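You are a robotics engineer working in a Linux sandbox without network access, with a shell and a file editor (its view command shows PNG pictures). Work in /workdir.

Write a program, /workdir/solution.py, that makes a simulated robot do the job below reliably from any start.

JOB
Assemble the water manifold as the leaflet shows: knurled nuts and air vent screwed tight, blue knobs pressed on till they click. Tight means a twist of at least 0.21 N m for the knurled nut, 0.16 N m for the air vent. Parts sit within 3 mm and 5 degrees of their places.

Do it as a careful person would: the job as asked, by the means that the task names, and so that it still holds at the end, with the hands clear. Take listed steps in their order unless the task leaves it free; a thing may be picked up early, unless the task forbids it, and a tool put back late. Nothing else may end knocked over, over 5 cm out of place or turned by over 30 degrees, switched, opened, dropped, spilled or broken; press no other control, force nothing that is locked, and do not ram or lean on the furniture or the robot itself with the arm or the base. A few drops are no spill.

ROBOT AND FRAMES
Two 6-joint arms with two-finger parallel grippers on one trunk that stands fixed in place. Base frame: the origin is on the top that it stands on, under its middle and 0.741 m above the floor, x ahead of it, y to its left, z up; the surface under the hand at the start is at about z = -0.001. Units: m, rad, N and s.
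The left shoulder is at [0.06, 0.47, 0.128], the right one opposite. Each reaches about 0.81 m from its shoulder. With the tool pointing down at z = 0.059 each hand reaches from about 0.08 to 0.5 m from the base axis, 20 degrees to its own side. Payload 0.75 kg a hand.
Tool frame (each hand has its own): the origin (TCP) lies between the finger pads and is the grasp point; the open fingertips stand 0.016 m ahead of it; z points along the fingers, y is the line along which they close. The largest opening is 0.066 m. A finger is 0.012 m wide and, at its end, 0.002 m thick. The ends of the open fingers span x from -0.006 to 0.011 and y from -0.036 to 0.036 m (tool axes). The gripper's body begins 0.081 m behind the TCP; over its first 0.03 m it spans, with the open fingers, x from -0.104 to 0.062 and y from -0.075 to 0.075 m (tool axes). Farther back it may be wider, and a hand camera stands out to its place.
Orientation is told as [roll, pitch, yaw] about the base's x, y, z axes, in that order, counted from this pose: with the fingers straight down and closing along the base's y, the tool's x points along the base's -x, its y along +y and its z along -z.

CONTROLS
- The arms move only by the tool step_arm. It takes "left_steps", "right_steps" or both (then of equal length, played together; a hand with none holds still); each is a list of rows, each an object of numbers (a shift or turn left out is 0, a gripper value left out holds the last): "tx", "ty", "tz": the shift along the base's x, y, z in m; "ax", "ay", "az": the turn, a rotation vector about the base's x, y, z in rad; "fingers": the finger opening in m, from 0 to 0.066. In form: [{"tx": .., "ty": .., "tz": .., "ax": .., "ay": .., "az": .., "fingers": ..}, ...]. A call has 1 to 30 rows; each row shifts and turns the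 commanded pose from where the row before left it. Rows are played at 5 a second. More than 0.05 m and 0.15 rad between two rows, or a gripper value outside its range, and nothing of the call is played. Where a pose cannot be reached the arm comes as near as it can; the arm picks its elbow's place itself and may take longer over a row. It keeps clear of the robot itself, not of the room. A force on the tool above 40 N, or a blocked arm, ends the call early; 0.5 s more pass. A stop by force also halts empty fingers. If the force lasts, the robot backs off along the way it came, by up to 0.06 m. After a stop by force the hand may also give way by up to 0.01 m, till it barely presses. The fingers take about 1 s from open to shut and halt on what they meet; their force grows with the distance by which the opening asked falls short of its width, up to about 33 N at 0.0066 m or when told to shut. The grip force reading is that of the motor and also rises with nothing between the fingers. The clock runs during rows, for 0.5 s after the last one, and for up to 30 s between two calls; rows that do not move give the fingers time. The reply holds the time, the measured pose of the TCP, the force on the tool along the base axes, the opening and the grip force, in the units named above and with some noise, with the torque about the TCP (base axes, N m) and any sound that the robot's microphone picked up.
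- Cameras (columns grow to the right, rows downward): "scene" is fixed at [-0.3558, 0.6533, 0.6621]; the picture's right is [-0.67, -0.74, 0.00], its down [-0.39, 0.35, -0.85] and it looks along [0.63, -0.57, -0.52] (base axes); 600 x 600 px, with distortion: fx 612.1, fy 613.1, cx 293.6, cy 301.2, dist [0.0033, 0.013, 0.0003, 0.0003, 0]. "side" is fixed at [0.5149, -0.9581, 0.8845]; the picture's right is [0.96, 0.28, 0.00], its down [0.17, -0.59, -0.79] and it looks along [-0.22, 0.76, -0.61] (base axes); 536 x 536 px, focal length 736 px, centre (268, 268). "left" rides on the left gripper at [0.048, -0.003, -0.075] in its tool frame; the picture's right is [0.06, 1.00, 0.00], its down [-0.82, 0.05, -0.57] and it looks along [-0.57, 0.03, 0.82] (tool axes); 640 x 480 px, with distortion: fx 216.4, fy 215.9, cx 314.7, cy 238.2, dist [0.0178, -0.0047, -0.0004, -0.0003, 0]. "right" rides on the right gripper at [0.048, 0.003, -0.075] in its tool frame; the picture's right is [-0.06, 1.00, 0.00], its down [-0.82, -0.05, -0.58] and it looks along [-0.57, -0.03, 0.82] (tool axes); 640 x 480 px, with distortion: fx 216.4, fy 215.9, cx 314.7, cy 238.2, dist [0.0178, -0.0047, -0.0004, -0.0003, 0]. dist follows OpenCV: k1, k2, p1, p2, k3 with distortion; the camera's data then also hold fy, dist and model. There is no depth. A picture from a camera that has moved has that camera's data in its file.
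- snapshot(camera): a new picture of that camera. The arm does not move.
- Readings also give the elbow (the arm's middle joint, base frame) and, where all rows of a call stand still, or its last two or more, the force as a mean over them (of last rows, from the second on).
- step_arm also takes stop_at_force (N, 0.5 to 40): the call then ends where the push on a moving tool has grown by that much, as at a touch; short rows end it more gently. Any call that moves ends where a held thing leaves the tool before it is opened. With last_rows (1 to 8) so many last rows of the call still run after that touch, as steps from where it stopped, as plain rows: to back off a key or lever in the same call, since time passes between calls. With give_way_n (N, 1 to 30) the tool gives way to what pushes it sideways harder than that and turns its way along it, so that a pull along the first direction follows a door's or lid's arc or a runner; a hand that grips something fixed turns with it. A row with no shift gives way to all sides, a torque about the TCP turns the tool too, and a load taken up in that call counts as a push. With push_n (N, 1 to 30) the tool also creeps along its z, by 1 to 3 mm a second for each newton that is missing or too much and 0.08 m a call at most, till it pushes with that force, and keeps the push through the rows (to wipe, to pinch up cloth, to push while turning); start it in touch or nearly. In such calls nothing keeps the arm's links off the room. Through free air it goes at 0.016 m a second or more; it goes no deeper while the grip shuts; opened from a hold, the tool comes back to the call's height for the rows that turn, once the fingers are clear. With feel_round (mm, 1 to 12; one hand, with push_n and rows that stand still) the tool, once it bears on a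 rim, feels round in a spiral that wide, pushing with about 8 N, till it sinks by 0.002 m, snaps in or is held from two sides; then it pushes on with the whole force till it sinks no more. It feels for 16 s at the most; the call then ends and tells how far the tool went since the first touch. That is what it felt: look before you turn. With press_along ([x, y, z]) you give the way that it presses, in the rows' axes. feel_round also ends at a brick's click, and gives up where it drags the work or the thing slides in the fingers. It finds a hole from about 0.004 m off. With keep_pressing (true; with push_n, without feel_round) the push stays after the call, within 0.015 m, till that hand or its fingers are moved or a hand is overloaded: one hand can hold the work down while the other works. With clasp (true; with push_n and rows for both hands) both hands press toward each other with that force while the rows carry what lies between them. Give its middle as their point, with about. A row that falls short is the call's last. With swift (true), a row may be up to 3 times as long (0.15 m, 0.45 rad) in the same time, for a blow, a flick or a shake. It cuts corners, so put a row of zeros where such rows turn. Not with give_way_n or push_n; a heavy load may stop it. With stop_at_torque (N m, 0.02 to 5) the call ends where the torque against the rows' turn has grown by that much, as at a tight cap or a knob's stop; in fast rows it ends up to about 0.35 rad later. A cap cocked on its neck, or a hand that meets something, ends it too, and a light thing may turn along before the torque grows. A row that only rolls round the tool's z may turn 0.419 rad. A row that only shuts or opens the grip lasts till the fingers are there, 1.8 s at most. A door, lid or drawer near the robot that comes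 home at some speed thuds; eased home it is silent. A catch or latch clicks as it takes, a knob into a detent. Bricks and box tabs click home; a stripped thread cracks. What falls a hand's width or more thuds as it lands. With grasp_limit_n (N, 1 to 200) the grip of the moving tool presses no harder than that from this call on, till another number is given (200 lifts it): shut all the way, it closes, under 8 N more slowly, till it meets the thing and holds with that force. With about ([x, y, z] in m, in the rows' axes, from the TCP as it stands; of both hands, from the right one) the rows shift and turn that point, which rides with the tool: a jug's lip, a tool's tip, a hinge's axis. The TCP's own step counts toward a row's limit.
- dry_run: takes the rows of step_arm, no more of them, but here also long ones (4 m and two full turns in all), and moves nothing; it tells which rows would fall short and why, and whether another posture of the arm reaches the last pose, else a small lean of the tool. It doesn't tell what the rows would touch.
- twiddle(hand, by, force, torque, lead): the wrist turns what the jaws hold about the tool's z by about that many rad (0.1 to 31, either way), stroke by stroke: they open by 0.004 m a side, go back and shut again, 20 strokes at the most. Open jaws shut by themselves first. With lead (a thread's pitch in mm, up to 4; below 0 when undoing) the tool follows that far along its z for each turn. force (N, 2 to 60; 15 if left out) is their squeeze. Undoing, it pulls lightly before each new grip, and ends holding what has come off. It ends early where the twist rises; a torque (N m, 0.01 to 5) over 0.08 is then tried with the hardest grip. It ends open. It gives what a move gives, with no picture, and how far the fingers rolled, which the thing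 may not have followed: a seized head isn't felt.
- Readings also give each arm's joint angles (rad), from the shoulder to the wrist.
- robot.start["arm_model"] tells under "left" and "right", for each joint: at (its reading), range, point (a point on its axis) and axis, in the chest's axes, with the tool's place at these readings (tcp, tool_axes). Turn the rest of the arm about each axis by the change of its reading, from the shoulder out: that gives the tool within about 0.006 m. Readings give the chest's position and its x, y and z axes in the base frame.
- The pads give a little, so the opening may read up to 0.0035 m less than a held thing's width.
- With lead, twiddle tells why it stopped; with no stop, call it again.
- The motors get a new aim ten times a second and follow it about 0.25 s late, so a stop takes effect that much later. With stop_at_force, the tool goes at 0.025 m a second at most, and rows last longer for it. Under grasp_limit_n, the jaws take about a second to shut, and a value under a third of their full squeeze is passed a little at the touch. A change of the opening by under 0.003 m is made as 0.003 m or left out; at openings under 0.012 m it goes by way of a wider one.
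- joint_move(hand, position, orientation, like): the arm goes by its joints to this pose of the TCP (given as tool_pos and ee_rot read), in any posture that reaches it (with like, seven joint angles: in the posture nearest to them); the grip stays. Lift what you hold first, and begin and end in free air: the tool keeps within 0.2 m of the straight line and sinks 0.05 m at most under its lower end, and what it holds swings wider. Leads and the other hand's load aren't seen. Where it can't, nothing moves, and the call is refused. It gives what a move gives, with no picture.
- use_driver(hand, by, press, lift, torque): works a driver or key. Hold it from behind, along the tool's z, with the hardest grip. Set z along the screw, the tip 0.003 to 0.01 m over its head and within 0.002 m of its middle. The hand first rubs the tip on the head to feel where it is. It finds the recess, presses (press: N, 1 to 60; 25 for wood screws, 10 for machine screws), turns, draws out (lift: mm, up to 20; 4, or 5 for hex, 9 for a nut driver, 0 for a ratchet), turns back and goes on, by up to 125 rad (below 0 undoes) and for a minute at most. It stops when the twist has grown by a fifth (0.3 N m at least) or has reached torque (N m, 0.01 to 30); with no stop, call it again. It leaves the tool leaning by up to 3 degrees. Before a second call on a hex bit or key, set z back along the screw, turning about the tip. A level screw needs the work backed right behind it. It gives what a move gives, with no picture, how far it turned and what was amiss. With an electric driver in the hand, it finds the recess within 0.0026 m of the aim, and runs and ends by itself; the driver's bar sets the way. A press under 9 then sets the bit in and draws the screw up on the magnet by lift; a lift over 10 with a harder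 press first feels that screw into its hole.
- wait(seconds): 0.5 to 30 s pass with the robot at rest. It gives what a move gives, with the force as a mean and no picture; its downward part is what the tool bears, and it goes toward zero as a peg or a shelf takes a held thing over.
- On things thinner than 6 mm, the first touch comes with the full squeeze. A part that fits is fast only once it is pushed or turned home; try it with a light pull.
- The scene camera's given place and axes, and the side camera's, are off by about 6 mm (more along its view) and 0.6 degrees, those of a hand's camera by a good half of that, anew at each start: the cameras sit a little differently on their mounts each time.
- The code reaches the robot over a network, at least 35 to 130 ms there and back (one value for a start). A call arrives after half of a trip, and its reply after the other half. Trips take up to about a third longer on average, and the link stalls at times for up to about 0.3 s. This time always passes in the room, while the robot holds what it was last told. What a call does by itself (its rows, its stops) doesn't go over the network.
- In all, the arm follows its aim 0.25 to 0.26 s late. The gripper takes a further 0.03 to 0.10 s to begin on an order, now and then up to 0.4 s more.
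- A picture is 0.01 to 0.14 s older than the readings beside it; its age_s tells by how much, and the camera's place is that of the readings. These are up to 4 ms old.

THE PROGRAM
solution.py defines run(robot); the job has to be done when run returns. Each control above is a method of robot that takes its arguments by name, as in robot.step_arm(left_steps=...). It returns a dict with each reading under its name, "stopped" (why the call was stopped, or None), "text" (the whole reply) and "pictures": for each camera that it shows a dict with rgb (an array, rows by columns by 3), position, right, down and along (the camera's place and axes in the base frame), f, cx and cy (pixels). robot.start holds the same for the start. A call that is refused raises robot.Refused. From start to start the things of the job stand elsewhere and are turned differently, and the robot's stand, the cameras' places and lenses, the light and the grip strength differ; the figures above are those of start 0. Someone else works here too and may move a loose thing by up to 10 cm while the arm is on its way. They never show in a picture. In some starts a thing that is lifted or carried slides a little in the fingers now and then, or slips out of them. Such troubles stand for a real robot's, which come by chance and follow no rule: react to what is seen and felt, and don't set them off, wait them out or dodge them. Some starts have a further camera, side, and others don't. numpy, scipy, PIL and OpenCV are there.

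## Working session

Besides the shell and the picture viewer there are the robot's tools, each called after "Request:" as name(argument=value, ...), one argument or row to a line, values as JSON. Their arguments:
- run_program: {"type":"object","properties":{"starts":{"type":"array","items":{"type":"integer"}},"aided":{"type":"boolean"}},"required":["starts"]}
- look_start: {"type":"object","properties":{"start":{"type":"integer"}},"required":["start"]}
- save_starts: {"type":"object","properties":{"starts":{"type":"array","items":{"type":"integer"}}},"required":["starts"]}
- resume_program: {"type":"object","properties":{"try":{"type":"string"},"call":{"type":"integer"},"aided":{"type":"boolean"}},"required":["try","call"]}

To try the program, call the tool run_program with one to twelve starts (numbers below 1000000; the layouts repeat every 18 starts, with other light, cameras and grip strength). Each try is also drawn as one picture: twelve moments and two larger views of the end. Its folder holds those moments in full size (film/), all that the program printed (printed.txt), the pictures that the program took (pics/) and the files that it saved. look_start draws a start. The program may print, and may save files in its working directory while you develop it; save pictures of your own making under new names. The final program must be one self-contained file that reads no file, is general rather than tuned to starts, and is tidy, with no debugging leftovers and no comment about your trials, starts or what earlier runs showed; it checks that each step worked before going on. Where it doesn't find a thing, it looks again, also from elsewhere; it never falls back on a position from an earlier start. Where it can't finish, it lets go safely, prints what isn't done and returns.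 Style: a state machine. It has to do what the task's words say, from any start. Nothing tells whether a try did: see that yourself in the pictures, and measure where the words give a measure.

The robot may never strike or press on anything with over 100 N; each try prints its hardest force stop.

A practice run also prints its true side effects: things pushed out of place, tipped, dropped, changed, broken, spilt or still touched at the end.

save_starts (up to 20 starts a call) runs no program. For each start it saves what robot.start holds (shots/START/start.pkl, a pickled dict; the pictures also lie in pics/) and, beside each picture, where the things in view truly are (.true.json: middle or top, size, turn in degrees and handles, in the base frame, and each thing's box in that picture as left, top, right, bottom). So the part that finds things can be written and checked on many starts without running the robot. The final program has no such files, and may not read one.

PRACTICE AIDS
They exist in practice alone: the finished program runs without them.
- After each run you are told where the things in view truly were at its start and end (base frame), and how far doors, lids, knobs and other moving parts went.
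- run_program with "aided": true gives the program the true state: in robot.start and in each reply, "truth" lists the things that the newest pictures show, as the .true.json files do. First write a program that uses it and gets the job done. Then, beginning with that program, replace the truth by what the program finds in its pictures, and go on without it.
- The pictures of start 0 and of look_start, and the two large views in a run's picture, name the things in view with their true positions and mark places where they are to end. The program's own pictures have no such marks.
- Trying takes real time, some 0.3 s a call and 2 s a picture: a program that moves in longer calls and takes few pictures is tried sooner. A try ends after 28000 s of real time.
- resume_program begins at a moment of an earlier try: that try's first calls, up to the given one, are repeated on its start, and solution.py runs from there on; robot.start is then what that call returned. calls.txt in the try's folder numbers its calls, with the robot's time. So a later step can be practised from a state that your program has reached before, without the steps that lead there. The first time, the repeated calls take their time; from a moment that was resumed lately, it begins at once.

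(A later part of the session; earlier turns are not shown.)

```bash
cd /workdir && wc -l src/*.py && ls runs | tail -20
```

```text
  181 src/a_geometry.py
  167 src/b_things.py
  194 src/c_vision.py
  273 src/d_parts.py
  351 src/e_arm.py
  240 src/f_plan.py
  413 src/g_job.py
 1819 total
016_start28
016_start29
016_start30
016_start31
016_start32
017_start18
017_start21
017_start23
018_start18
018_start20
018_start23
018_start29
019_start29
020_start29
021_start36
021_start38
021_start40
021_start41
021_start43
021_start48
```

```bash
cd /workdir && cat src/g_job.py
```

```text
from f_plan import *


# ---------------------------------------------------------------- the job

class State(Enum):
    ORIENT = auto()
    SURVEY = auto()
    CHOOSE = auto()
    APPROACH = auto()
    PICK = auto()
    SET_ASIDE = auto()
    PUT_ON = auto()
    PRESS_HOME = auto()
    SCREW = auto()
    CHECK = auto()
    RECOVER = auto()
    RETREAT = auto()
    END = auto()


def hand_pose(x, y, z, yaw=0, lean=0):
    """The tool at a place, turned to the left and leaning its fingers forward by so many degrees."""
    return shifted(spin(EZ, yaw * DEG) @ spin(EY, -lean * DEG) @ frame(TOOL_DOWN), [x, y, z])


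class Job:
    """The state machine: each state is a method that does its step, checks it and names the next state."""

    MOST_STEPS, MOST_SETBACKS = 400, 8

    def __init__(self, robot):
        self.link, self.bench = Link(robot), Bench()
        self.arms = [Arm(self.link, side) for side in ("left", "right")]
        self.move = self.held = self.seat = self.level = None
        self.setbacks, self.fastened = 0, False

    def run(self):
        state = State.ORIENT
        for step in range(self.MOST_STEPS + 1):
            if step == self.MOST_STEPS or self.setbacks > self.MOST_SETBACKS:
                state = State.RETREAT
            trace(self, state)  # DEV
            try:
                state = getattr(self, state.name.lower())()
            except Trouble as trouble:
                print(f"{state.name.lower()}: {trouble}")
                log("TROUBLE", trouble)  # DEV
                self.setbacks += 1
                state = {State.ORIENT: State.ORIENT, State.RETREAT: State.END}.get(state, State.RECOVER)
            if state is State.END:
                break
        for seat in self.bench.open_seats:
            print(f"Not done: the {seat.kind.name} at {seat.middle[1] / MM:+.0f} mm along the bar.")
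        if not self.bench.open_seats:
            print("The manifold is assembled.")

    # ---- helpers

    def relief(self):
        return Relief(self.bench, self.arms)

    @staticmethod
    def parking_pose(arm):
        return inverse(arm.board) @ hand_pose(0.25, 0.42 * arm.sign, 0.25, -30 * arm.sign)

    @staticmethod
    def lookouts(arm):
        """Poses from which the hand's camera takes in the whole bar."""
        return [inverse(arm.board) @ hand_pose(x, y * arm.sign, 0.24, 0, lean)
                for x, y, lean in ((0.2, 0.07, 0), (0.26, 0.05, 0), (0.17, 0.14, -10), (0.24, 0.16, 10))]

    def use(self, arm):
        """Parks the arm at work, unless it is this one."""
        if self.arm is not arm:
            self.travel(self.parking_pose(self.arm))
            arm.expect_bar(self.arm.bar)
        self.arm = arm

    def travel(self, goal):
        load = [hull_of(solid)[::2] for solid in self.held.solids] if self.held else []
        self.arm.follow(route(self.arm, self.relief(), goal, load))

    def rise(self, by):
        self.arm.glide(shifted(self.arm.pose, by * EZ), 15 * MM)

    def lower_to(self, goal, side=0.8 * MM):
        """Comes down on the goal from straight above."""
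        above = self.arm.pose[2, 3] - goal[2, 3]
        for height in mm(45, 22, 6):
            if above > height + 3 * MM:
                self.arm.glide(shifted(goal, height * EZ), 12 * MM)
        if above > 3 * MM:
            self.arm.glide(goal)
        self.arm.settle(goal, side)

    def carried(self):
        return self.held.moved(self.arm.pose)

    def look(self):
        load = self.carried().solids if self.held else []
        picture = self.arm.look(self.bench.shape, self.bench.loose_solids() + load)
        if picture.bar is not None:
            self.bench.bar = picture.bar
        note("cam", (self.arm.side, picture.camera, self.arm.mount, self.bench.bar, len(self.bench.fitted)))  # DEV
        return picture

    def look_at_bar(self):
        """A picture that shows the bar; if it has left its place, seeks it from above before it complains."""
        arm = self.arm
        for _ in range(2):
            picture = self.look()
            if picture.bar is not None:
                return picture
            keep(picture, "nobar", None, 1)  # DEV
            arm.doubt_bar(4 * MM)
        for lookout in self.lookouts(arm):
            self.travel(lookout)
            if arm.find_bar(self.bench.shape):
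                self.bench.bar = arm.bar
                break
        raise Trouble("the bar is not where it was")

    def check_hold(self, picture):
        """Sees how the held part sits between the fingers now; whether that is about as planned."""
        part = fit_held(picture, self.carried(), self.arm.pose)
        keep(picture, "held")  # DEV
        if not part:
            return False
        before = self.held  # DEV
        self.held = part.moved(inverse(self.arm.pose))
        log("  held %.2f" % picture.fits[-1].score, fmt(self.held.middle), "change", fmt(self.held.middle - before.middle), "%.1f" % (angle_about(EY, before.axis, self.held.axis) / DEG), versus(part))  # DEV
        return angle(self.held.moved(self.move.release).axis, self.move.goal.axis) < 20 * DEG

    def give_up_hold(self):
        """Changes the move so that the held part is put down again."""
        aside = self.planner(self.move.part).aside(self.move.holds_with(self.held))
        if aside:
            self.move = aside
        else:
            self.move.turn_back()
        log("  instead", show(self.move))  # DEV

    def tool_for(self, goal):
        """The tool's pose, near the planned one, that has the held part at the goal."""
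        tool = self.move.release
        axis = self.held.moved(tool).axis
        if angle(axis, goal.axis) > 3 * DEG:
            tool = frame(swing(axis, goal.axis)) @ tool
        return shifted(tool, goal.middle - self.held.moved(tool).middle)

    def holds(self, kind):
        return abs(self.arm.opening - kind.grip_width) < 3 * MM

    def tighten(self, torque):
        """Turns on in small steps with the hardest grip, till the wrist has read that twist twice running."""
        arm, twists = self.arm, [0]
        arm.grip(0)
        while min(twists[-2:]) < torque and len(twists) < 14 and not arm.roll(0.025):
            twists.append(arm.reading("wrist_torque")[2])
        log("  tighten", *twists[1:], "w %.1f" % (arm.opening / MM))  # DEV
        return min(twists[-2:]) >= torque

    def let_go(self, opening):
        self.held = None
        self.arm.grip(opening)

    def upright_hold(self, level, pinch=PINCH):
        """The pose in which the hand, turned as it is, takes the part on the seat from straight above."""
        part = self.bench.at_level(self.seat, level)
        return frame(frames_along(EZ, -self.arm.pose[:3, 0]), part.middle) @ tool_on(part.kind, 0, pinch)

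    def best_hold(self, level):
        return Holds(self.arm, self.relief(), self.bench, self.bench.at_level(self.seat, level), 25 * MM, True).poses[0]

    def planner(self, part):
        return Planner(self.bench, self.arms, part, [seat for seat in self.bench.open_seats if seat.kind is part.kind])

    # ---- states

    def orient(self):
        """Each arm finds its fingers and the board in its camera's pictures."""
        for arm, other in (self.arms[::-1], self.arms):
            other.swing_to(self.parking_pose(other))
            self.arm = arm
            arm.grip(WIDE_OPEN)
            for lookout in self.lookouts(arm):
                arm.swing_to(lookout)
                if arm.find_board(self.bench.shape):
                    break
            else:
                raise Trouble(f"the {arm.side} hand does not see the manifold")
        return State.SURVEY

    def survey(self):
        """Both hands look over their halves of the bench; after a setback, from other places."""
        pictures, turned = [], (0, -25, 25)[self.setbacks % 3]
        for arm in sorted(self.arms, key=lambda arm: arm is not self.arm):
            self.use(arm)
            arm.grip(WIDE_OPEN)
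            arm.doubt_bar(2 * MM)
            nearest, y = max(-0.12, 0.19 - arm.board[0, 3]), (0.13, 0.2)[self.setbacks % 2] * arm.sign
            for x, lean in ((max(nearest, -0.06), 0), (nearest, -22), (0.02, 22)):
                pose = hand_pose(x, y, 0.2, turned, lean)
                if strain(arm, pose[None]) + self.relief().crowding(pose[None], HAND_BODY) < 100:
                    self.travel(pose)
                    pictures.append(self.look() if pictures else self.look_at_bar())
        self.bench.take_stock(pictures)
        for part in self.bench.loose: log("  found", part.kind.name, fmt(part.middle), round(part.tilt / DEG), versus(part), part.info)  # DEV
        return State.CHOOSE

    def choose(self):
        """Takes up the leaflet's next step."""
        self.seat = None
        if not self.bench.open_seats:
            return State.RETREAT
        kind = self.bench.open_seats[0].kind
        moves = [self.planner(part).best_move() for part in self.bench.loose if part.kind is kind]
        self.move = min(filter(None, moves), key=lambda move: move.rank, default=None)
        if not self.move:
            raise Trouble(f"no {kind.name} is in {'reach' if moves else 'sight'}")
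        return State.APPROACH

    def approach(self):
        """Looks at the part from just above the grasp, since it may have been moved."""
        for _ in range(4):
            move = self.move
            log("  move", show(move))  # DEV
            self.use(move.arm)
            self.arm.grip(WIDE_OPEN)
            self.travel(shifted(move.grasp, HOVER * EZ))
            picture = self.look()
            part = self.bench.find_again(picture, move.part)
            keep(picture, "hover", None, 1)  # DEV
            self.move = part and self.planner(part).best_move()
            if not self.move:
                raise Trouble(f"the {move.part.kind.name} is not where it was")
            step = gap(move.grasp, self.move.grasp)
            if self.move.arm is move.arm and length(step[:3]) < 10 * MM and length(step[3:]) < 18 * DEG:
                return State.PICK
        raise Trouble(f"the {part.kind.name} is not seen clearly")

    def pick(self):
        arm, move, kind = self.arm, self.move, self.move.part.kind
        arm.grip(move.opening)
        self.lower_to(move.grasp)
        part = move.part.moved(inverse(arm.pose))
        arm.grip(0)
        log("  width %.1f" % (arm.opening / MM), arm.reading("gripper_force"), fmt(part.middle))  # DEV
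        if not self.holds(kind):
            self.bench.missed_grasps.append(move.grasp)
            arm.grip(move.opening)
            raise Trouble(f"the fingers missed the {kind.name}")
        self.bench.loose.remove(move.part)
        self.held = Part(kind, part.middle * [1, 0, 1], unit(part.axis * [1, 0, 1]))
        self.rise(HOVER - 5 * MM)
        return State.PUT_ON if move.seat else State.SET_ASIDE

    def set_aside(self):
        """Puts the part down on a spot that is seen to be free."""
        for _ in range(3):
            move = self.move
            self.travel(shifted(self.tool_for(move.goal), HOVER * EZ))
            picture = self.look()
            as_planned = self.check_hold(picture)
            self.bench.review(picture, move.goal.middle, load=self.carried().solids)
            if as_planned and all(length(part.middle - move.goal.middle) > 40 * MM for part in self.bench.loose):
                break
            self.give_up_hold()
        self.lower_to(shifted(self.tool_for(move.goal), 4 * MM * EZ), 2 * MM)
        self.arm.glide(shifted(self.tool_for(move.goal), -0.5 * MM * EZ), 4 * MM, in_free_air=False)
        self.let_go(move.release_opening)
        self.bench.loose.append(move.goal)
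        self.rise(HOVER - 5 * MM)
        return State.CHOOSE

    def put_on(self):
        """Lines the part up over its port by sight and lowers it; where it stands on a rim, feels it in."""
        arm, kind = self.arm, self.held.kind
        self.seat, self.level, self.fastened = self.move.seat, kind.loose_z, False

        def tool_at(level):
            return self.tool_for(self.bench.at_level(self.seat, level))

        self.travel(tool_at(kind.clear_z + 16 * MM))
        for _ in range(3):
            if not self.check_hold(self.look_at_bar()):
                self.give_up_hold()
                raise Trouble(f"the {kind.name} sits badly in the fingers")
            goal = tool_at(kind.clear_z + 6 * MM)
            step = gap(arm.pose, goal)
            arm.glide(goal, 8 * MM)
            if length(step[:2]) < 4 * MM and length(step[3:]) < 4 * DEG:
                break
        if kind is NUT and arm.settle(goal, 1.5 * MM, 4 * MM) < 2.5 * MM:
            goal = tool_at(kind.loose_z + 15 * MM)
            arm.glide(goal, 6 * MM)
        if arm.settle(goal, height=3.5 * MM) > 2 * MM:
            raise Trouble(f"the {kind.name} does not line up")
        arm.glide(tool_at(kind.loose_z - 1.5 * MM), 5 * MM, in_free_air=False)
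        for attempt in range(2):
            proud = self.carried().middle - self.bench.at_level(self.seat, kind.loose_z).middle
            log("  proud", fmt(proud), arm.reading("contact_force"))  # DEV
            if attempt or proud[2] < 2.2 * MM or length(proud[:2]) > 4 * MM:
                break
            arm.press(4, 6, feel_round=3)
        if proud[2] > 5 * MM:
            raise Trouble(f"the {kind.name} does not go on")
        straight = angle(arm.pose[:3, 2], -EZ) < 6 * DEG
        if straight and not kind.torque:
            return State.PRESS_HOME
        self.let_go(kind.grip_width + 12 * MM)
        return State.SCREW if straight else State.CHECK

    def press_home(self):
        """Presses a knob by its sides; an insert is held lightly, so that the fingertips bear on its flange."""
        arm, kind = self.arm, self.seat.kind
        if not self.held or (kind is INSERT and abs(self.held.middle[0] - PINCH[0]) > 2 * MM):
            self.let_go(kind.grip_width + 16 * MM)
            self.lower_to(self.upright_hold(self.level))
        arm.grip(0, 6 if kind is INSERT else 200)
        self.link.heard = ""
        for force in (24 + 4 * (self.setbacks > 1),) if kind is INSERT else (22, 27, 30):
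            arm.press(force)
            log("  press", force, fmt(arm.pose[:3, 3] - self.upright_hold(kind.home_z)[:3, 3]), self.link.heard)  # DEV
            if "snap" in self.link.heard:
                break
        self.fastened = kind is INSERT or "snap" in self.link.heard or self.level < kind.home_z + MM
        self.let_go(kind.grip_width + 12 * MM)
        return State.CHECK

    def screw(self):
        """Runs the part down stroke by stroke and tightens it; one that bound too high is first backed off."""
        arm, kind = self.arm, self.seat.kind
        opening = kind.grip_width + 12 * MM
        arm.grip(opening)
        self.lower_to(self.upright_hold(self.level, ROLLING_PINCH), 1.2 * MM)
        first, last = rolling_range(arm, self.relief())
        strokes = [(first, last, kind.home_z, 18, 0.1)] * int(36 / max(last - first, 1) + 1)
        if self.fastened:
            strokes.insert(0, (last, first, kind.loose_z, 200, 0.4))
        self.fastened = False
        for start, end, level, force, torque in strokes:
            arm.roll(start - arm.rolled)
            arm.grip(0, force)
            if not self.holds(kind):
                break
            hold = self.upright_hold(level, ROLLING_PINCH)
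            arm.rest_at(hold)
            stopped = arm.roll(end - arm.rolled, 0.25, stop_at_torque=torque)
            log("  stroke %.2f" % (arm.rolled - start), stopped[-70:-45], "w %.1f" % (arm.opening / MM), fmt(arm.pose[:3, 3] - hold[:3, 3]), arm.reading("contact_force"), arm.reading("wrist_torque")[2])  # DEV
            self.fastened = "torque" in stopped and end > start and self.tighten(kind.torque)
            if self.fastened or not self.holds(kind) or length(gap(arm.pose, hold)[:2]) > 4 * MM:
                break
            arm.grip(opening)
        arm.grip(opening)
        return State.CHECK

    def check(self):
        """Draws back and sees how the part sits on its port."""
        arm, bench, seat, kind = self.arm, self.bench, self.seat, self.seat.kind
        for each in self.arms:
            each.doubt_bar(0.5 * MM)
        self.rise(max(0.118 - carry(arm.pose, TIP * EZ)[2], 5 * MM))
        bench.loose.append(bench.at_level(seat, kind.loose_z))
        try:
            arm.grip(WIDE_OPEN)
            self.travel(self.best_hold(0.121))
            picture = self.look_at_bar()
        finally:
            bench.loose.pop()
        home = bench.at_level(seat, kind.home_z)
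        part = fit_seated(picture, home, bench.fixed_solids)
        keep(picture, "check")  # DEV
        if not part:
            self.seat = None
            raise Trouble(f"the {kind.name} is not on its port")
        self.level = kind.home_z + (part.middle - home.middle)[2]
        if self.fastened and self.level < (kind.home_z + kind.loose_z) / 2 and part.tilt < 5 * DEG:
            bench.fill(seat)
            self.setbacks = 0
            return State.CHOOSE
        self.setbacks += 1
        return State.SCREW if kind.torque else State.PRESS_HOME

    def recover(self):
        """Tries again with what the hand still holds, now and then from a fresh grasp; else looks anew."""
        arm = self.arm
        arm.take_aim()
        if self.held and self.holds(self.held.kind):
            self.rise(35 * MM)
            if self.setbacks % 3 == 0:
                self.give_up_hold()
            return State.PUT_ON if self.move.seat else State.SET_ASIDE
        self.let_go(min(max(arm.opening + 10 * MM, 30 * MM), WIDE_OPEN))
        if self.seat:
            return State.CHECK
        if arm.pose[2, 3] < 0.06:
            self.rise(50 * MM)
        return State.SURVEY

    def retreat(self):
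        """Puts back what the hand holds and takes the hand clear."""
        if self.held:
            self.give_up_hold()
            self.set_aside()
        self.travel(self.parking_pose(self.arm))
        return State.END


def run(robot):
    Job(robot).run()
```

```bash
cd /workdir && cat src/e_arm.py
```

```text
from d_parts import *


# ---------------------------------------------------------------- arms

TOOL_DOWN = np.diag([-1.0, 1.0, -1.0])
TIP = 16 * MM
WIDE_OPEN = 66 * MM
JOINTS = [0, 1, 3, 4, 5, 6]
ROW_KEYS = ("tx", "ty", "tz", "ax", "ay", "az")


class Trouble(Exception):
    """A step did not work out."""


class Linkage:
    """Forward and inverse kinematics of one arm in the base frame."""

    def __init__(self, model, chest):
        self.at = np.array(model["at"])[JOINTS]
        self.limits = np.array(model["range"])[JOINTS]
        self.axes = unit(np.array(model["axis"])[JOINTS])
        self.points = np.array(model["point"])[JOINTS] + chest
        self.tool = frame(Rotation.from_matrix(np.array(model["tool_axes"]).T).as_matrix(), model["tcp"] + chest)
        self.shoulder, self.wrist = self.points[1], carry(inverse(self.tool), self.points[4])
        self.span = length(self.points[2] - self.shoulder) + length(self.points[4] - self.points[2])
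        self.roll_sign = np.sign(self.axes[5] @ self.tool[:3, 2])

    def motion(self, changes, first=0):
        """How the links behind some joints move when these turn by the changes."""
        motion = np.eye(4)
        for axis, point, change in zip(self.axes[first:], self.points[first:], changes):
            motion = motion @ frame(origin=point) @ spin(axis, change) @ frame(origin=-point)
        return motion

    def pose(self, q):
        return self.motion((q - self.at).T) @ self.tool

    def rough_solve(self, goal):
        """Joint angles with the elbow up and the wrist unflipped, NaN where the goal is too far."""
        axes = self.axes
        upper, fore = self.points[2] - self.shoulder, self.points[4] - self.points[2]
        reach = goal[..., :3, :3] @ self.wrist + goal[..., :3, 3] - self.shoulder
        waist = angle_about(axes[0], upper + fore, reach)
        reach = np.einsum("...ji,...j->...i", spin(axes[0], waist)[..., :3, :3], reach)
        cosine = ((reach ** 2).sum(-1) - upper @ upper - fore @ fore) / (2 * length(upper) * length(fore))
        bend = angle_about(axes[2], upper, fore)
        elbow = np.sign(bend) * np.arccos(np.clip(cosine, -1, 1)) - bend
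        lift = angle_about(axes[1], upper + spin(axes[2], elbow)[..., :3, :3] @ fore, reach)
        rest = inverse(self.motion([waist, lift, elbow])) @ goal @ inverse(self.tool)
        pointing, bend = rest[..., :3, :3] @ axes[5], angle_about(axes[4], axes[3], axes[5])
        nod = np.sign(bend) * np.arccos(np.clip(pointing @ axes[3], -1, 1)) - bend
        twist = angle_about(axes[3], spin(axes[4], nod)[..., :3, :3] @ axes[5], pointing)
        rest = inverse(self.motion([twist, nod], 3)) @ rest
        roll = angle_about(axes[5], axes[4], rest[..., :3, :3] @ axes[4])
        q = wrap(self.at + np.stack([waist, lift, elbow, twist, nod, roll], -1))
        return np.where((cosine < 0.995)[..., None], q, np.nan)

    def solve(self, goal):
        q = self.rough_solve(goal)
        return q if np.isnan(q).any() else self.rough_solve(goal @ inverse(self.pose(q)) @ goal)

    def allows(self, q, margin):
        return ((q > self.limits[:, 0] + margin) & (q < self.limits[:, 1] - margin)).all(-1)


class Arm:
    """One arm. Its poses are true poses in the board's frame.

    The hand camera's pictures teach it the joints' zero errors, the camera's seat and the places of the
    board and the bar, and its commands lead the joints by the play that their friction takes up.
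    """

    PIVOT = np.array([0, 0, 0.1])

    def __init__(self, link, side):
        start = link.robot.start
        self.link, self.side, self.sign = link, side, 1 if side == "left" else -1
        self.linkage = Linkage(start["arm_model"][side], np.array(start["chest position"]))
        self.aim, self.extra_lead = None, np.zeros((2, 6))
        self.first_mount = inverse(self.linkage.pose(self.q)) @ Picture(start["pictures"][side]).told
        self.first_board = np.eye(4)
        self.errors = np.zeros(21)
        self.doubt = np.diag(np.r_[[0.8 * DEG] * 3, [2.5 * DEG] * 3, [4 * MM] * 3, [0.3 * DEG] * 3,
                                   mm(20, 20, 8), [0.05 * DEG] * 2, 3 * DEG, 1 * MM, 1 * MM, 0.3 * DEG] ** 2)
        self.random = np.random.default_rng(0)

    def reading(self, name):
        return np.array(self.link.reply[f"{self.side}_{name}"])

    def mount_with(self, errors):
        """The camera in the tool's frame."""
        return self.first_mount @ nudged(np.eye(4), errors[6:12])

    def board_with(self, errors):
        """The board in the base frame."""
        return nudged(self.first_board, errors[12:18])

    @staticmethod
    def bar_with(errors):
        """How the bar has moved from its nominal place on the board."""
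        return frame(turn(errors[20] * EZ), [BAR_X + errors[18], errors[19], 0]) @ frame(origin=-BAR_X * EX)

    q = property(lambda self: self.reading("joint angles")[JOINTS])
    opening = property(lambda self: float(self.reading("width")))
    mount = property(lambda self: self.mount_with(self.errors))
    board = property(lambda self: self.board_with(self.errors))
    bar = property(lambda self: self.bar_with(self.errors))
    rolled = property(lambda self: self.q[5] * self.linkage.roll_sign)
    pose = property(lambda self: self.pose_at(self.q))

    def pose_at(self, q):
        return inverse(self.board) @ self.linkage.pose(q + self.errors[:6])

    def rough_joints(self, goals):
        return self.linkage.rough_solve(self.board @ goals) - self.errors[:6]

    def joints_for(self, goals):
        q = self.linkage.solve(self.board @ goals) - self.errors[:6]
        if not self.linkage.allows(q, 0.01).all():
            raise Trouble(f"the {self.side} arm cannot reach there")
        return q

    # ---- seeing

    def tool_in_camera(self, errors):
        return inverse(self.mount_with(errors))

    def board_in_camera(self, errors):
        return self.tool_in_camera(errors) @ inverse(self.linkage.pose(self.q + errors[:6])) @ self.board_with(errors)

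    def bar_in_camera(self, errors):
        return self.board_in_camera(errors) @ self.bar_with(errors)

    def expect(self, seen, noise):
        """What the camera should see, how that follows the errors, and its covariance."""
        guess, base = seen(self.errors), frame(origin=self.PIVOT)
        rates = np.array([gap(base, seen(self.errors + 1e-5 * e) @ inverse(guess) @ base) for e in np.eye(21)]).T * 1e5
        return guess, rates, rates @ self.doubt @ rates.T + noise

    def learn(self, fit, rates, spread):
        gain = self.doubt @ rates.T @ np.linalg.inv(spread)
        left = np.linalg.inv(np.linalg.inv(spread) + fit.evidence)
        self.errors = self.errors + gain @ fit.step
        self.doubt = self.doubt - gain @ (spread - left) @ gain.T

    def doubt_bar(self, shift):
        self.doubt[18:, 18:] += np.diag([shift, shift, shift / 0.15]) ** 2

    def expect_bar(self, bar):
        """Takes over a place of the bar that differs from its own belief."""
        errors = np.r_[(carry(bar, BAR_X * EX) - BAR_X * EX)[:2], turn_of(bar[:3, :3])[2]]
        if length((errors - self.errors[18:]) * [1, 1, 0.15]) > 5 * MM:
            self.errors = np.r_[self.errors[:18], errors]
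            self.doubt_bar(6 * MM)

    def see_fingers(self, picture):
        """Finds the camera's seat from the fingers' outline."""
        guess, rates, spread = self.expect(self.tool_in_camera, spread_of(0.25 * MM, 0.1 * DEG))
        starts = [guess] + [shifted(guess, sign * 4 * MM * e) for e in np.eye(3) for sign in (-1, 1)]
        fit = max((Fit(picture, finger_shape(self.opening), guess, np.linalg.inv(spread), self.PIVOT, start=start,
                       reaches=(16, 10, 6, 3, 2)) for start in starts), key=lambda f: f.count)
        if fit.score > 0.6:
            self.learn(fit, rates, spread)
        return fit.score > 0.6

    def see(self, picture, shape, seen, others, least=40):
        """Fits the board or the bar to the picture and learns from it; the fit, or None if it is poor."""
        guess, rates, spread = self.expect(seen, spread_of(0.5 * MM, 0.12 * DEG))
        starts = [guess]
        if np.trace(spread[:3, :3]) > (5 * MM) ** 2:
            if shape is BOARD:
                return None
            starts += [search_bench(picture, guess, 2 * spread, self.PIVOT, self.random) for _ in range(3)]
        fit = max((Fit(picture, shape, guess, np.linalg.inv(spread), self.PIVOT,
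                       [(carry(start, a), carry(start, b), r) for a, b, r in others], start, reaches=(7, 4, 2))
                   for start in starts), key=lambda f: f.count)
        picture.fits.append(fit)  # DEV
        log("  see", self.side, "board" if shape is BOARD else "bar", "%.2f n %d" % (fit.score, fit.count), fmt(fit.step))  # DEV
        if fit.score < 0.5 or fit.count < least:
            return None
        self.learn(fit, rates, spread)
        return fit

    def mask_fingers(self, picture):
        picture.free = picture.outside([carry(inverse(self.mount), hull) for hull in finger_hulls(self.opening)], 3)
        picture.fits = []  # DEV

    def find_board(self, bar):
        """Searches a new picture for the fingers, and for the bar on its board anywhere before the robot."""
        picture, before = self.link.picture(self.side), self.first_board
        if self.see_fingers(picture):
            self.mask_fingers(picture)
            for self.first_board in board_guesses(picture, self.linkage.pose(self.q) @ self.mount):
                if self.see(picture, bar, self.bar_in_camera, (), 150):
                    self.see(picture, BOARD, self.board_in_camera, bar.solids)
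                    return True
        self.first_board = before
        return False

    def find_bar(self, bar):
        """Searches a new picture for a bar that has left its place on the board."""
        picture, before = self.link.picture(self.side), self.errors
        self.mask_fingers(picture)
        for guess in board_guesses(picture, self.board @ self.pose @ self.mount):
            self.expect_bar(inverse(self.board) @ guess)
            if self.see(picture, bar, self.bar_in_camera, (), 150):
                return True
        self.errors = before
        return False

    def look(self, bar, others):
        """A picture that knows its pose, and the bar's place if it shows the bar."""
        picture = self.link.picture(self.side)
        self.mask_fingers(picture)
        fit = self.see(picture, bar, self.bar_in_camera, others)
        self.see(picture, BOARD, self.board_in_camera, others + bar.solids)
        picture.camera = self.pose @ self.mount
        picture.bar = fit and picture.camera @ fit.pose
        return picture

    # ---- moving

    def take_aim(self):
        """Sets the commanded joint angles outright, to those that hold the arm where it is."""
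        self.aim, self.link.aimed = self.q + self.leads(self.q).mean(0), self
        pose = self.linkage.pose(self.aim)
        try:
            self.link.call("joint_move", hand=self.side, position=pose[:3, 3].tolist(),
                           orientation=Rotation.from_matrix(pose[:3, :3] @ TOOL_DOWN).as_euler("xyz").tolist(),
                           like=np.insert(self.aim, 2, 0).tolist())
        except Trouble:
            log("  REFUSED", sys.exc_info()[1])  # DEV
            self.aim = self.q

    def command(self, aims, pace=0.149, **options):
        """Plays commanded joint angles; tells why they were cut short, if they were."""
        poses, rows = self.linkage.pose(np.vstack([self.aim, aims])), []
        for step in map(gap, poses, poses[1:]):
            pieces = int(max(length(step[:3]) / 0.049, length(step[3:]) / pace)) + 1
            rows += [dict(zip(ROW_KEYS, (step / pieces).tolist()))] * pieces
        for first in range(0, len(rows), 30):
            reply = self.link.call("step_arm", **{self.side + "_steps": rows[first:first + 30]}, **options)
            if reply["stopped"] or "out of reach" in reply["text"]:
                self.take_aim()
                return reply["stopped"] or "out of reach"
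        self.aim = aims[-1]
        return ""

    def leads(self, q):
        """How far each joint's command has to lead for the joint to turn down, and to turn up."""
        stretch = length((carry(self.linkage.pose(q), self.linkage.wrist) - self.linkage.shoulder)[:2])
        usual = [[-2.3, -4 - 80 * stretch, -13, -1.5, -3, -2], [2.3, 6.5 - 22 * stretch, 1, 1.5, 3, 2]]
        return np.array(usual) * 1e-3 + self.extra_lead

    def follow(self, path, in_free_air=True):
        """Moves the joints through a list of angles; short moves in free air teach it the leads."""
        if self.link.aimed is not self:
            self.take_aim()
        start = previous = self.q
        lead, last_way, aims = self.aim - start, np.zeros(6), []
        for q in path:
            way = np.sign(q - previous) * (abs(q - previous) > 1e-3)
            lead = np.select([way < 0, way > 0], self.leads(q), lead)
            previous, last_way = np.where(way, q, previous), np.where(way, way, last_way)
            aims.append(q + lead)
        stopped = self.command(aims + aims[-1:])
        if stopped:
            raise Trouble(f"the {self.side} arm did not get through ({stopped})")
        note("move", (self.side, start, path[-1], self.q, self.aim, last_way, len(path), in_free_air, self.extra_lead))  # DEV
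        if in_free_air and abs(path[-1] - start).max() < 0.12:
            learnt = 0.4 * np.clip(path[-1] - self.q, -5e-3, 5e-3) * [last_way < 0, last_way > 0]
            self.extra_lead = np.clip(self.extra_lead + learnt, -0.01, 0.01)

    def swing_to(self, goal):
        change = self.joints_for(goal) - self.q
        self.follow(self.q + np.outer(eased(abs(change).max() / 0.11), change))

    def glide(self, goal, pace=25 * MM, in_free_air=True):
        """Moves the tool straight to the goal, easing in and out."""
        start = self.pose
        step = gap(start, goal)
        count = max(length(step[:3]) / pace, length(step[3:]) / 0.14)
        self.follow(self.joints_for(np.array([nudged(start, step * t) for t in eased(count)])), in_free_air)

    def settle(self, goal, side=0.8 * MM, height=2 * MM):
        """Corrects till the fingertips are that near the goal's, and tells how far they are off sideways.

        The wrist alone takes up small errors.
        """
        tip = frame(origin=TIP * EZ)
        for _ in range(4):
            error = gap(self.pose @ tip, goal @ tip)
            log("    settle", fmt(error))  # DEV
            if abs(error[2]) > height or length(error[3:]) > 1.3 * DEG or length(error[:2]) > 3 * MM:
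                self.glide(goal)
            elif length(error[:2]) > side:
                weights = np.array([1, 1, 0.3, 0.02, 0.02, 0.02])
                rates = np.array([gap(self.pose @ tip, self.pose_at(self.q + 1e-4 * e) @ tip) for e in np.eye(6)[3:]])
                change = np.linalg.lstsq((rates * weights).T * 1e4, error * weights, rcond=None)[0]
                self.follow([self.q + np.r_[0, 0, 0, change]])
            else:
                break
        return length(gap(self.pose @ tip, goal @ tip)[:2])

    def press(self, force, rows=12, **options):
        """Presses straight down for a while, and eases off."""
        still = {self.side + "_steps": [{"tz": 0.0}] * rows}
        self.link.call("step_arm", **still, push_n=force, press_along=[0, 0, -1], **options)
        self.take_aim()

    def rest_at(self, pose):
        """Commands the pose midway in the joints' play, so that the hand stays there while it rolls."""
        q = np.r_[self.joints_for(pose)[:5], self.q[5]]
        change = q + self.leads(q).mean(0) - self.aim
        self.command(self.aim + np.outer(np.r_[eased(abs(change).max() / 0.03), 1], change))

    def roll(self, by, pace=0.4, **options):
        """Turns the last joint, clockwise as the hand sees it; tells why it stopped early, if it did."""
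        count = int(abs(by) / pace) + 1
        turns = np.arange(1, count + 1) / count * by * self.linkage.roll_sign
        return self.command(self.aim + np.outer(turns, np.eye(6)[5]), 0.415, **options)

    def grip(self, opening, force=200):
        if abs(opening - self.opening) > 2.5 * MM:
            self.link.call("step_arm", **{self.side + "_steps": [{"fingers": float(opening)}]}, grasp_limit_n=force)


def eased(count):
    """Fractions of a way, gentle at both ends and nowhere farther apart than one in count."""
    t = np.linspace(0, 1, int(1.5 * count) + 2)[1:]
    return t * t * (3 - 2 * t)


class Link:
    """The way to the robot; keeps its latest readings, the sounds it heard, and the arm whose command is known."""

    def __init__(self, robot):
        self.robot, self.reply, self.heard, self.aimed = robot, robot.start, "", None

    def call(self, name, **arguments):
        try:
            self.reply = getattr(self.robot, name)(**arguments)
        except self.robot.Refused as refusal:
            raise Trouble(f"{name} was refused: {refusal}") from refusal
        self.heard += str(self.reply.get("heard") or "")
        return self.reply

    def picture(self, camera):
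        return Picture(self.robot.snapshot(camera=camera)["pictures"][camera])
```

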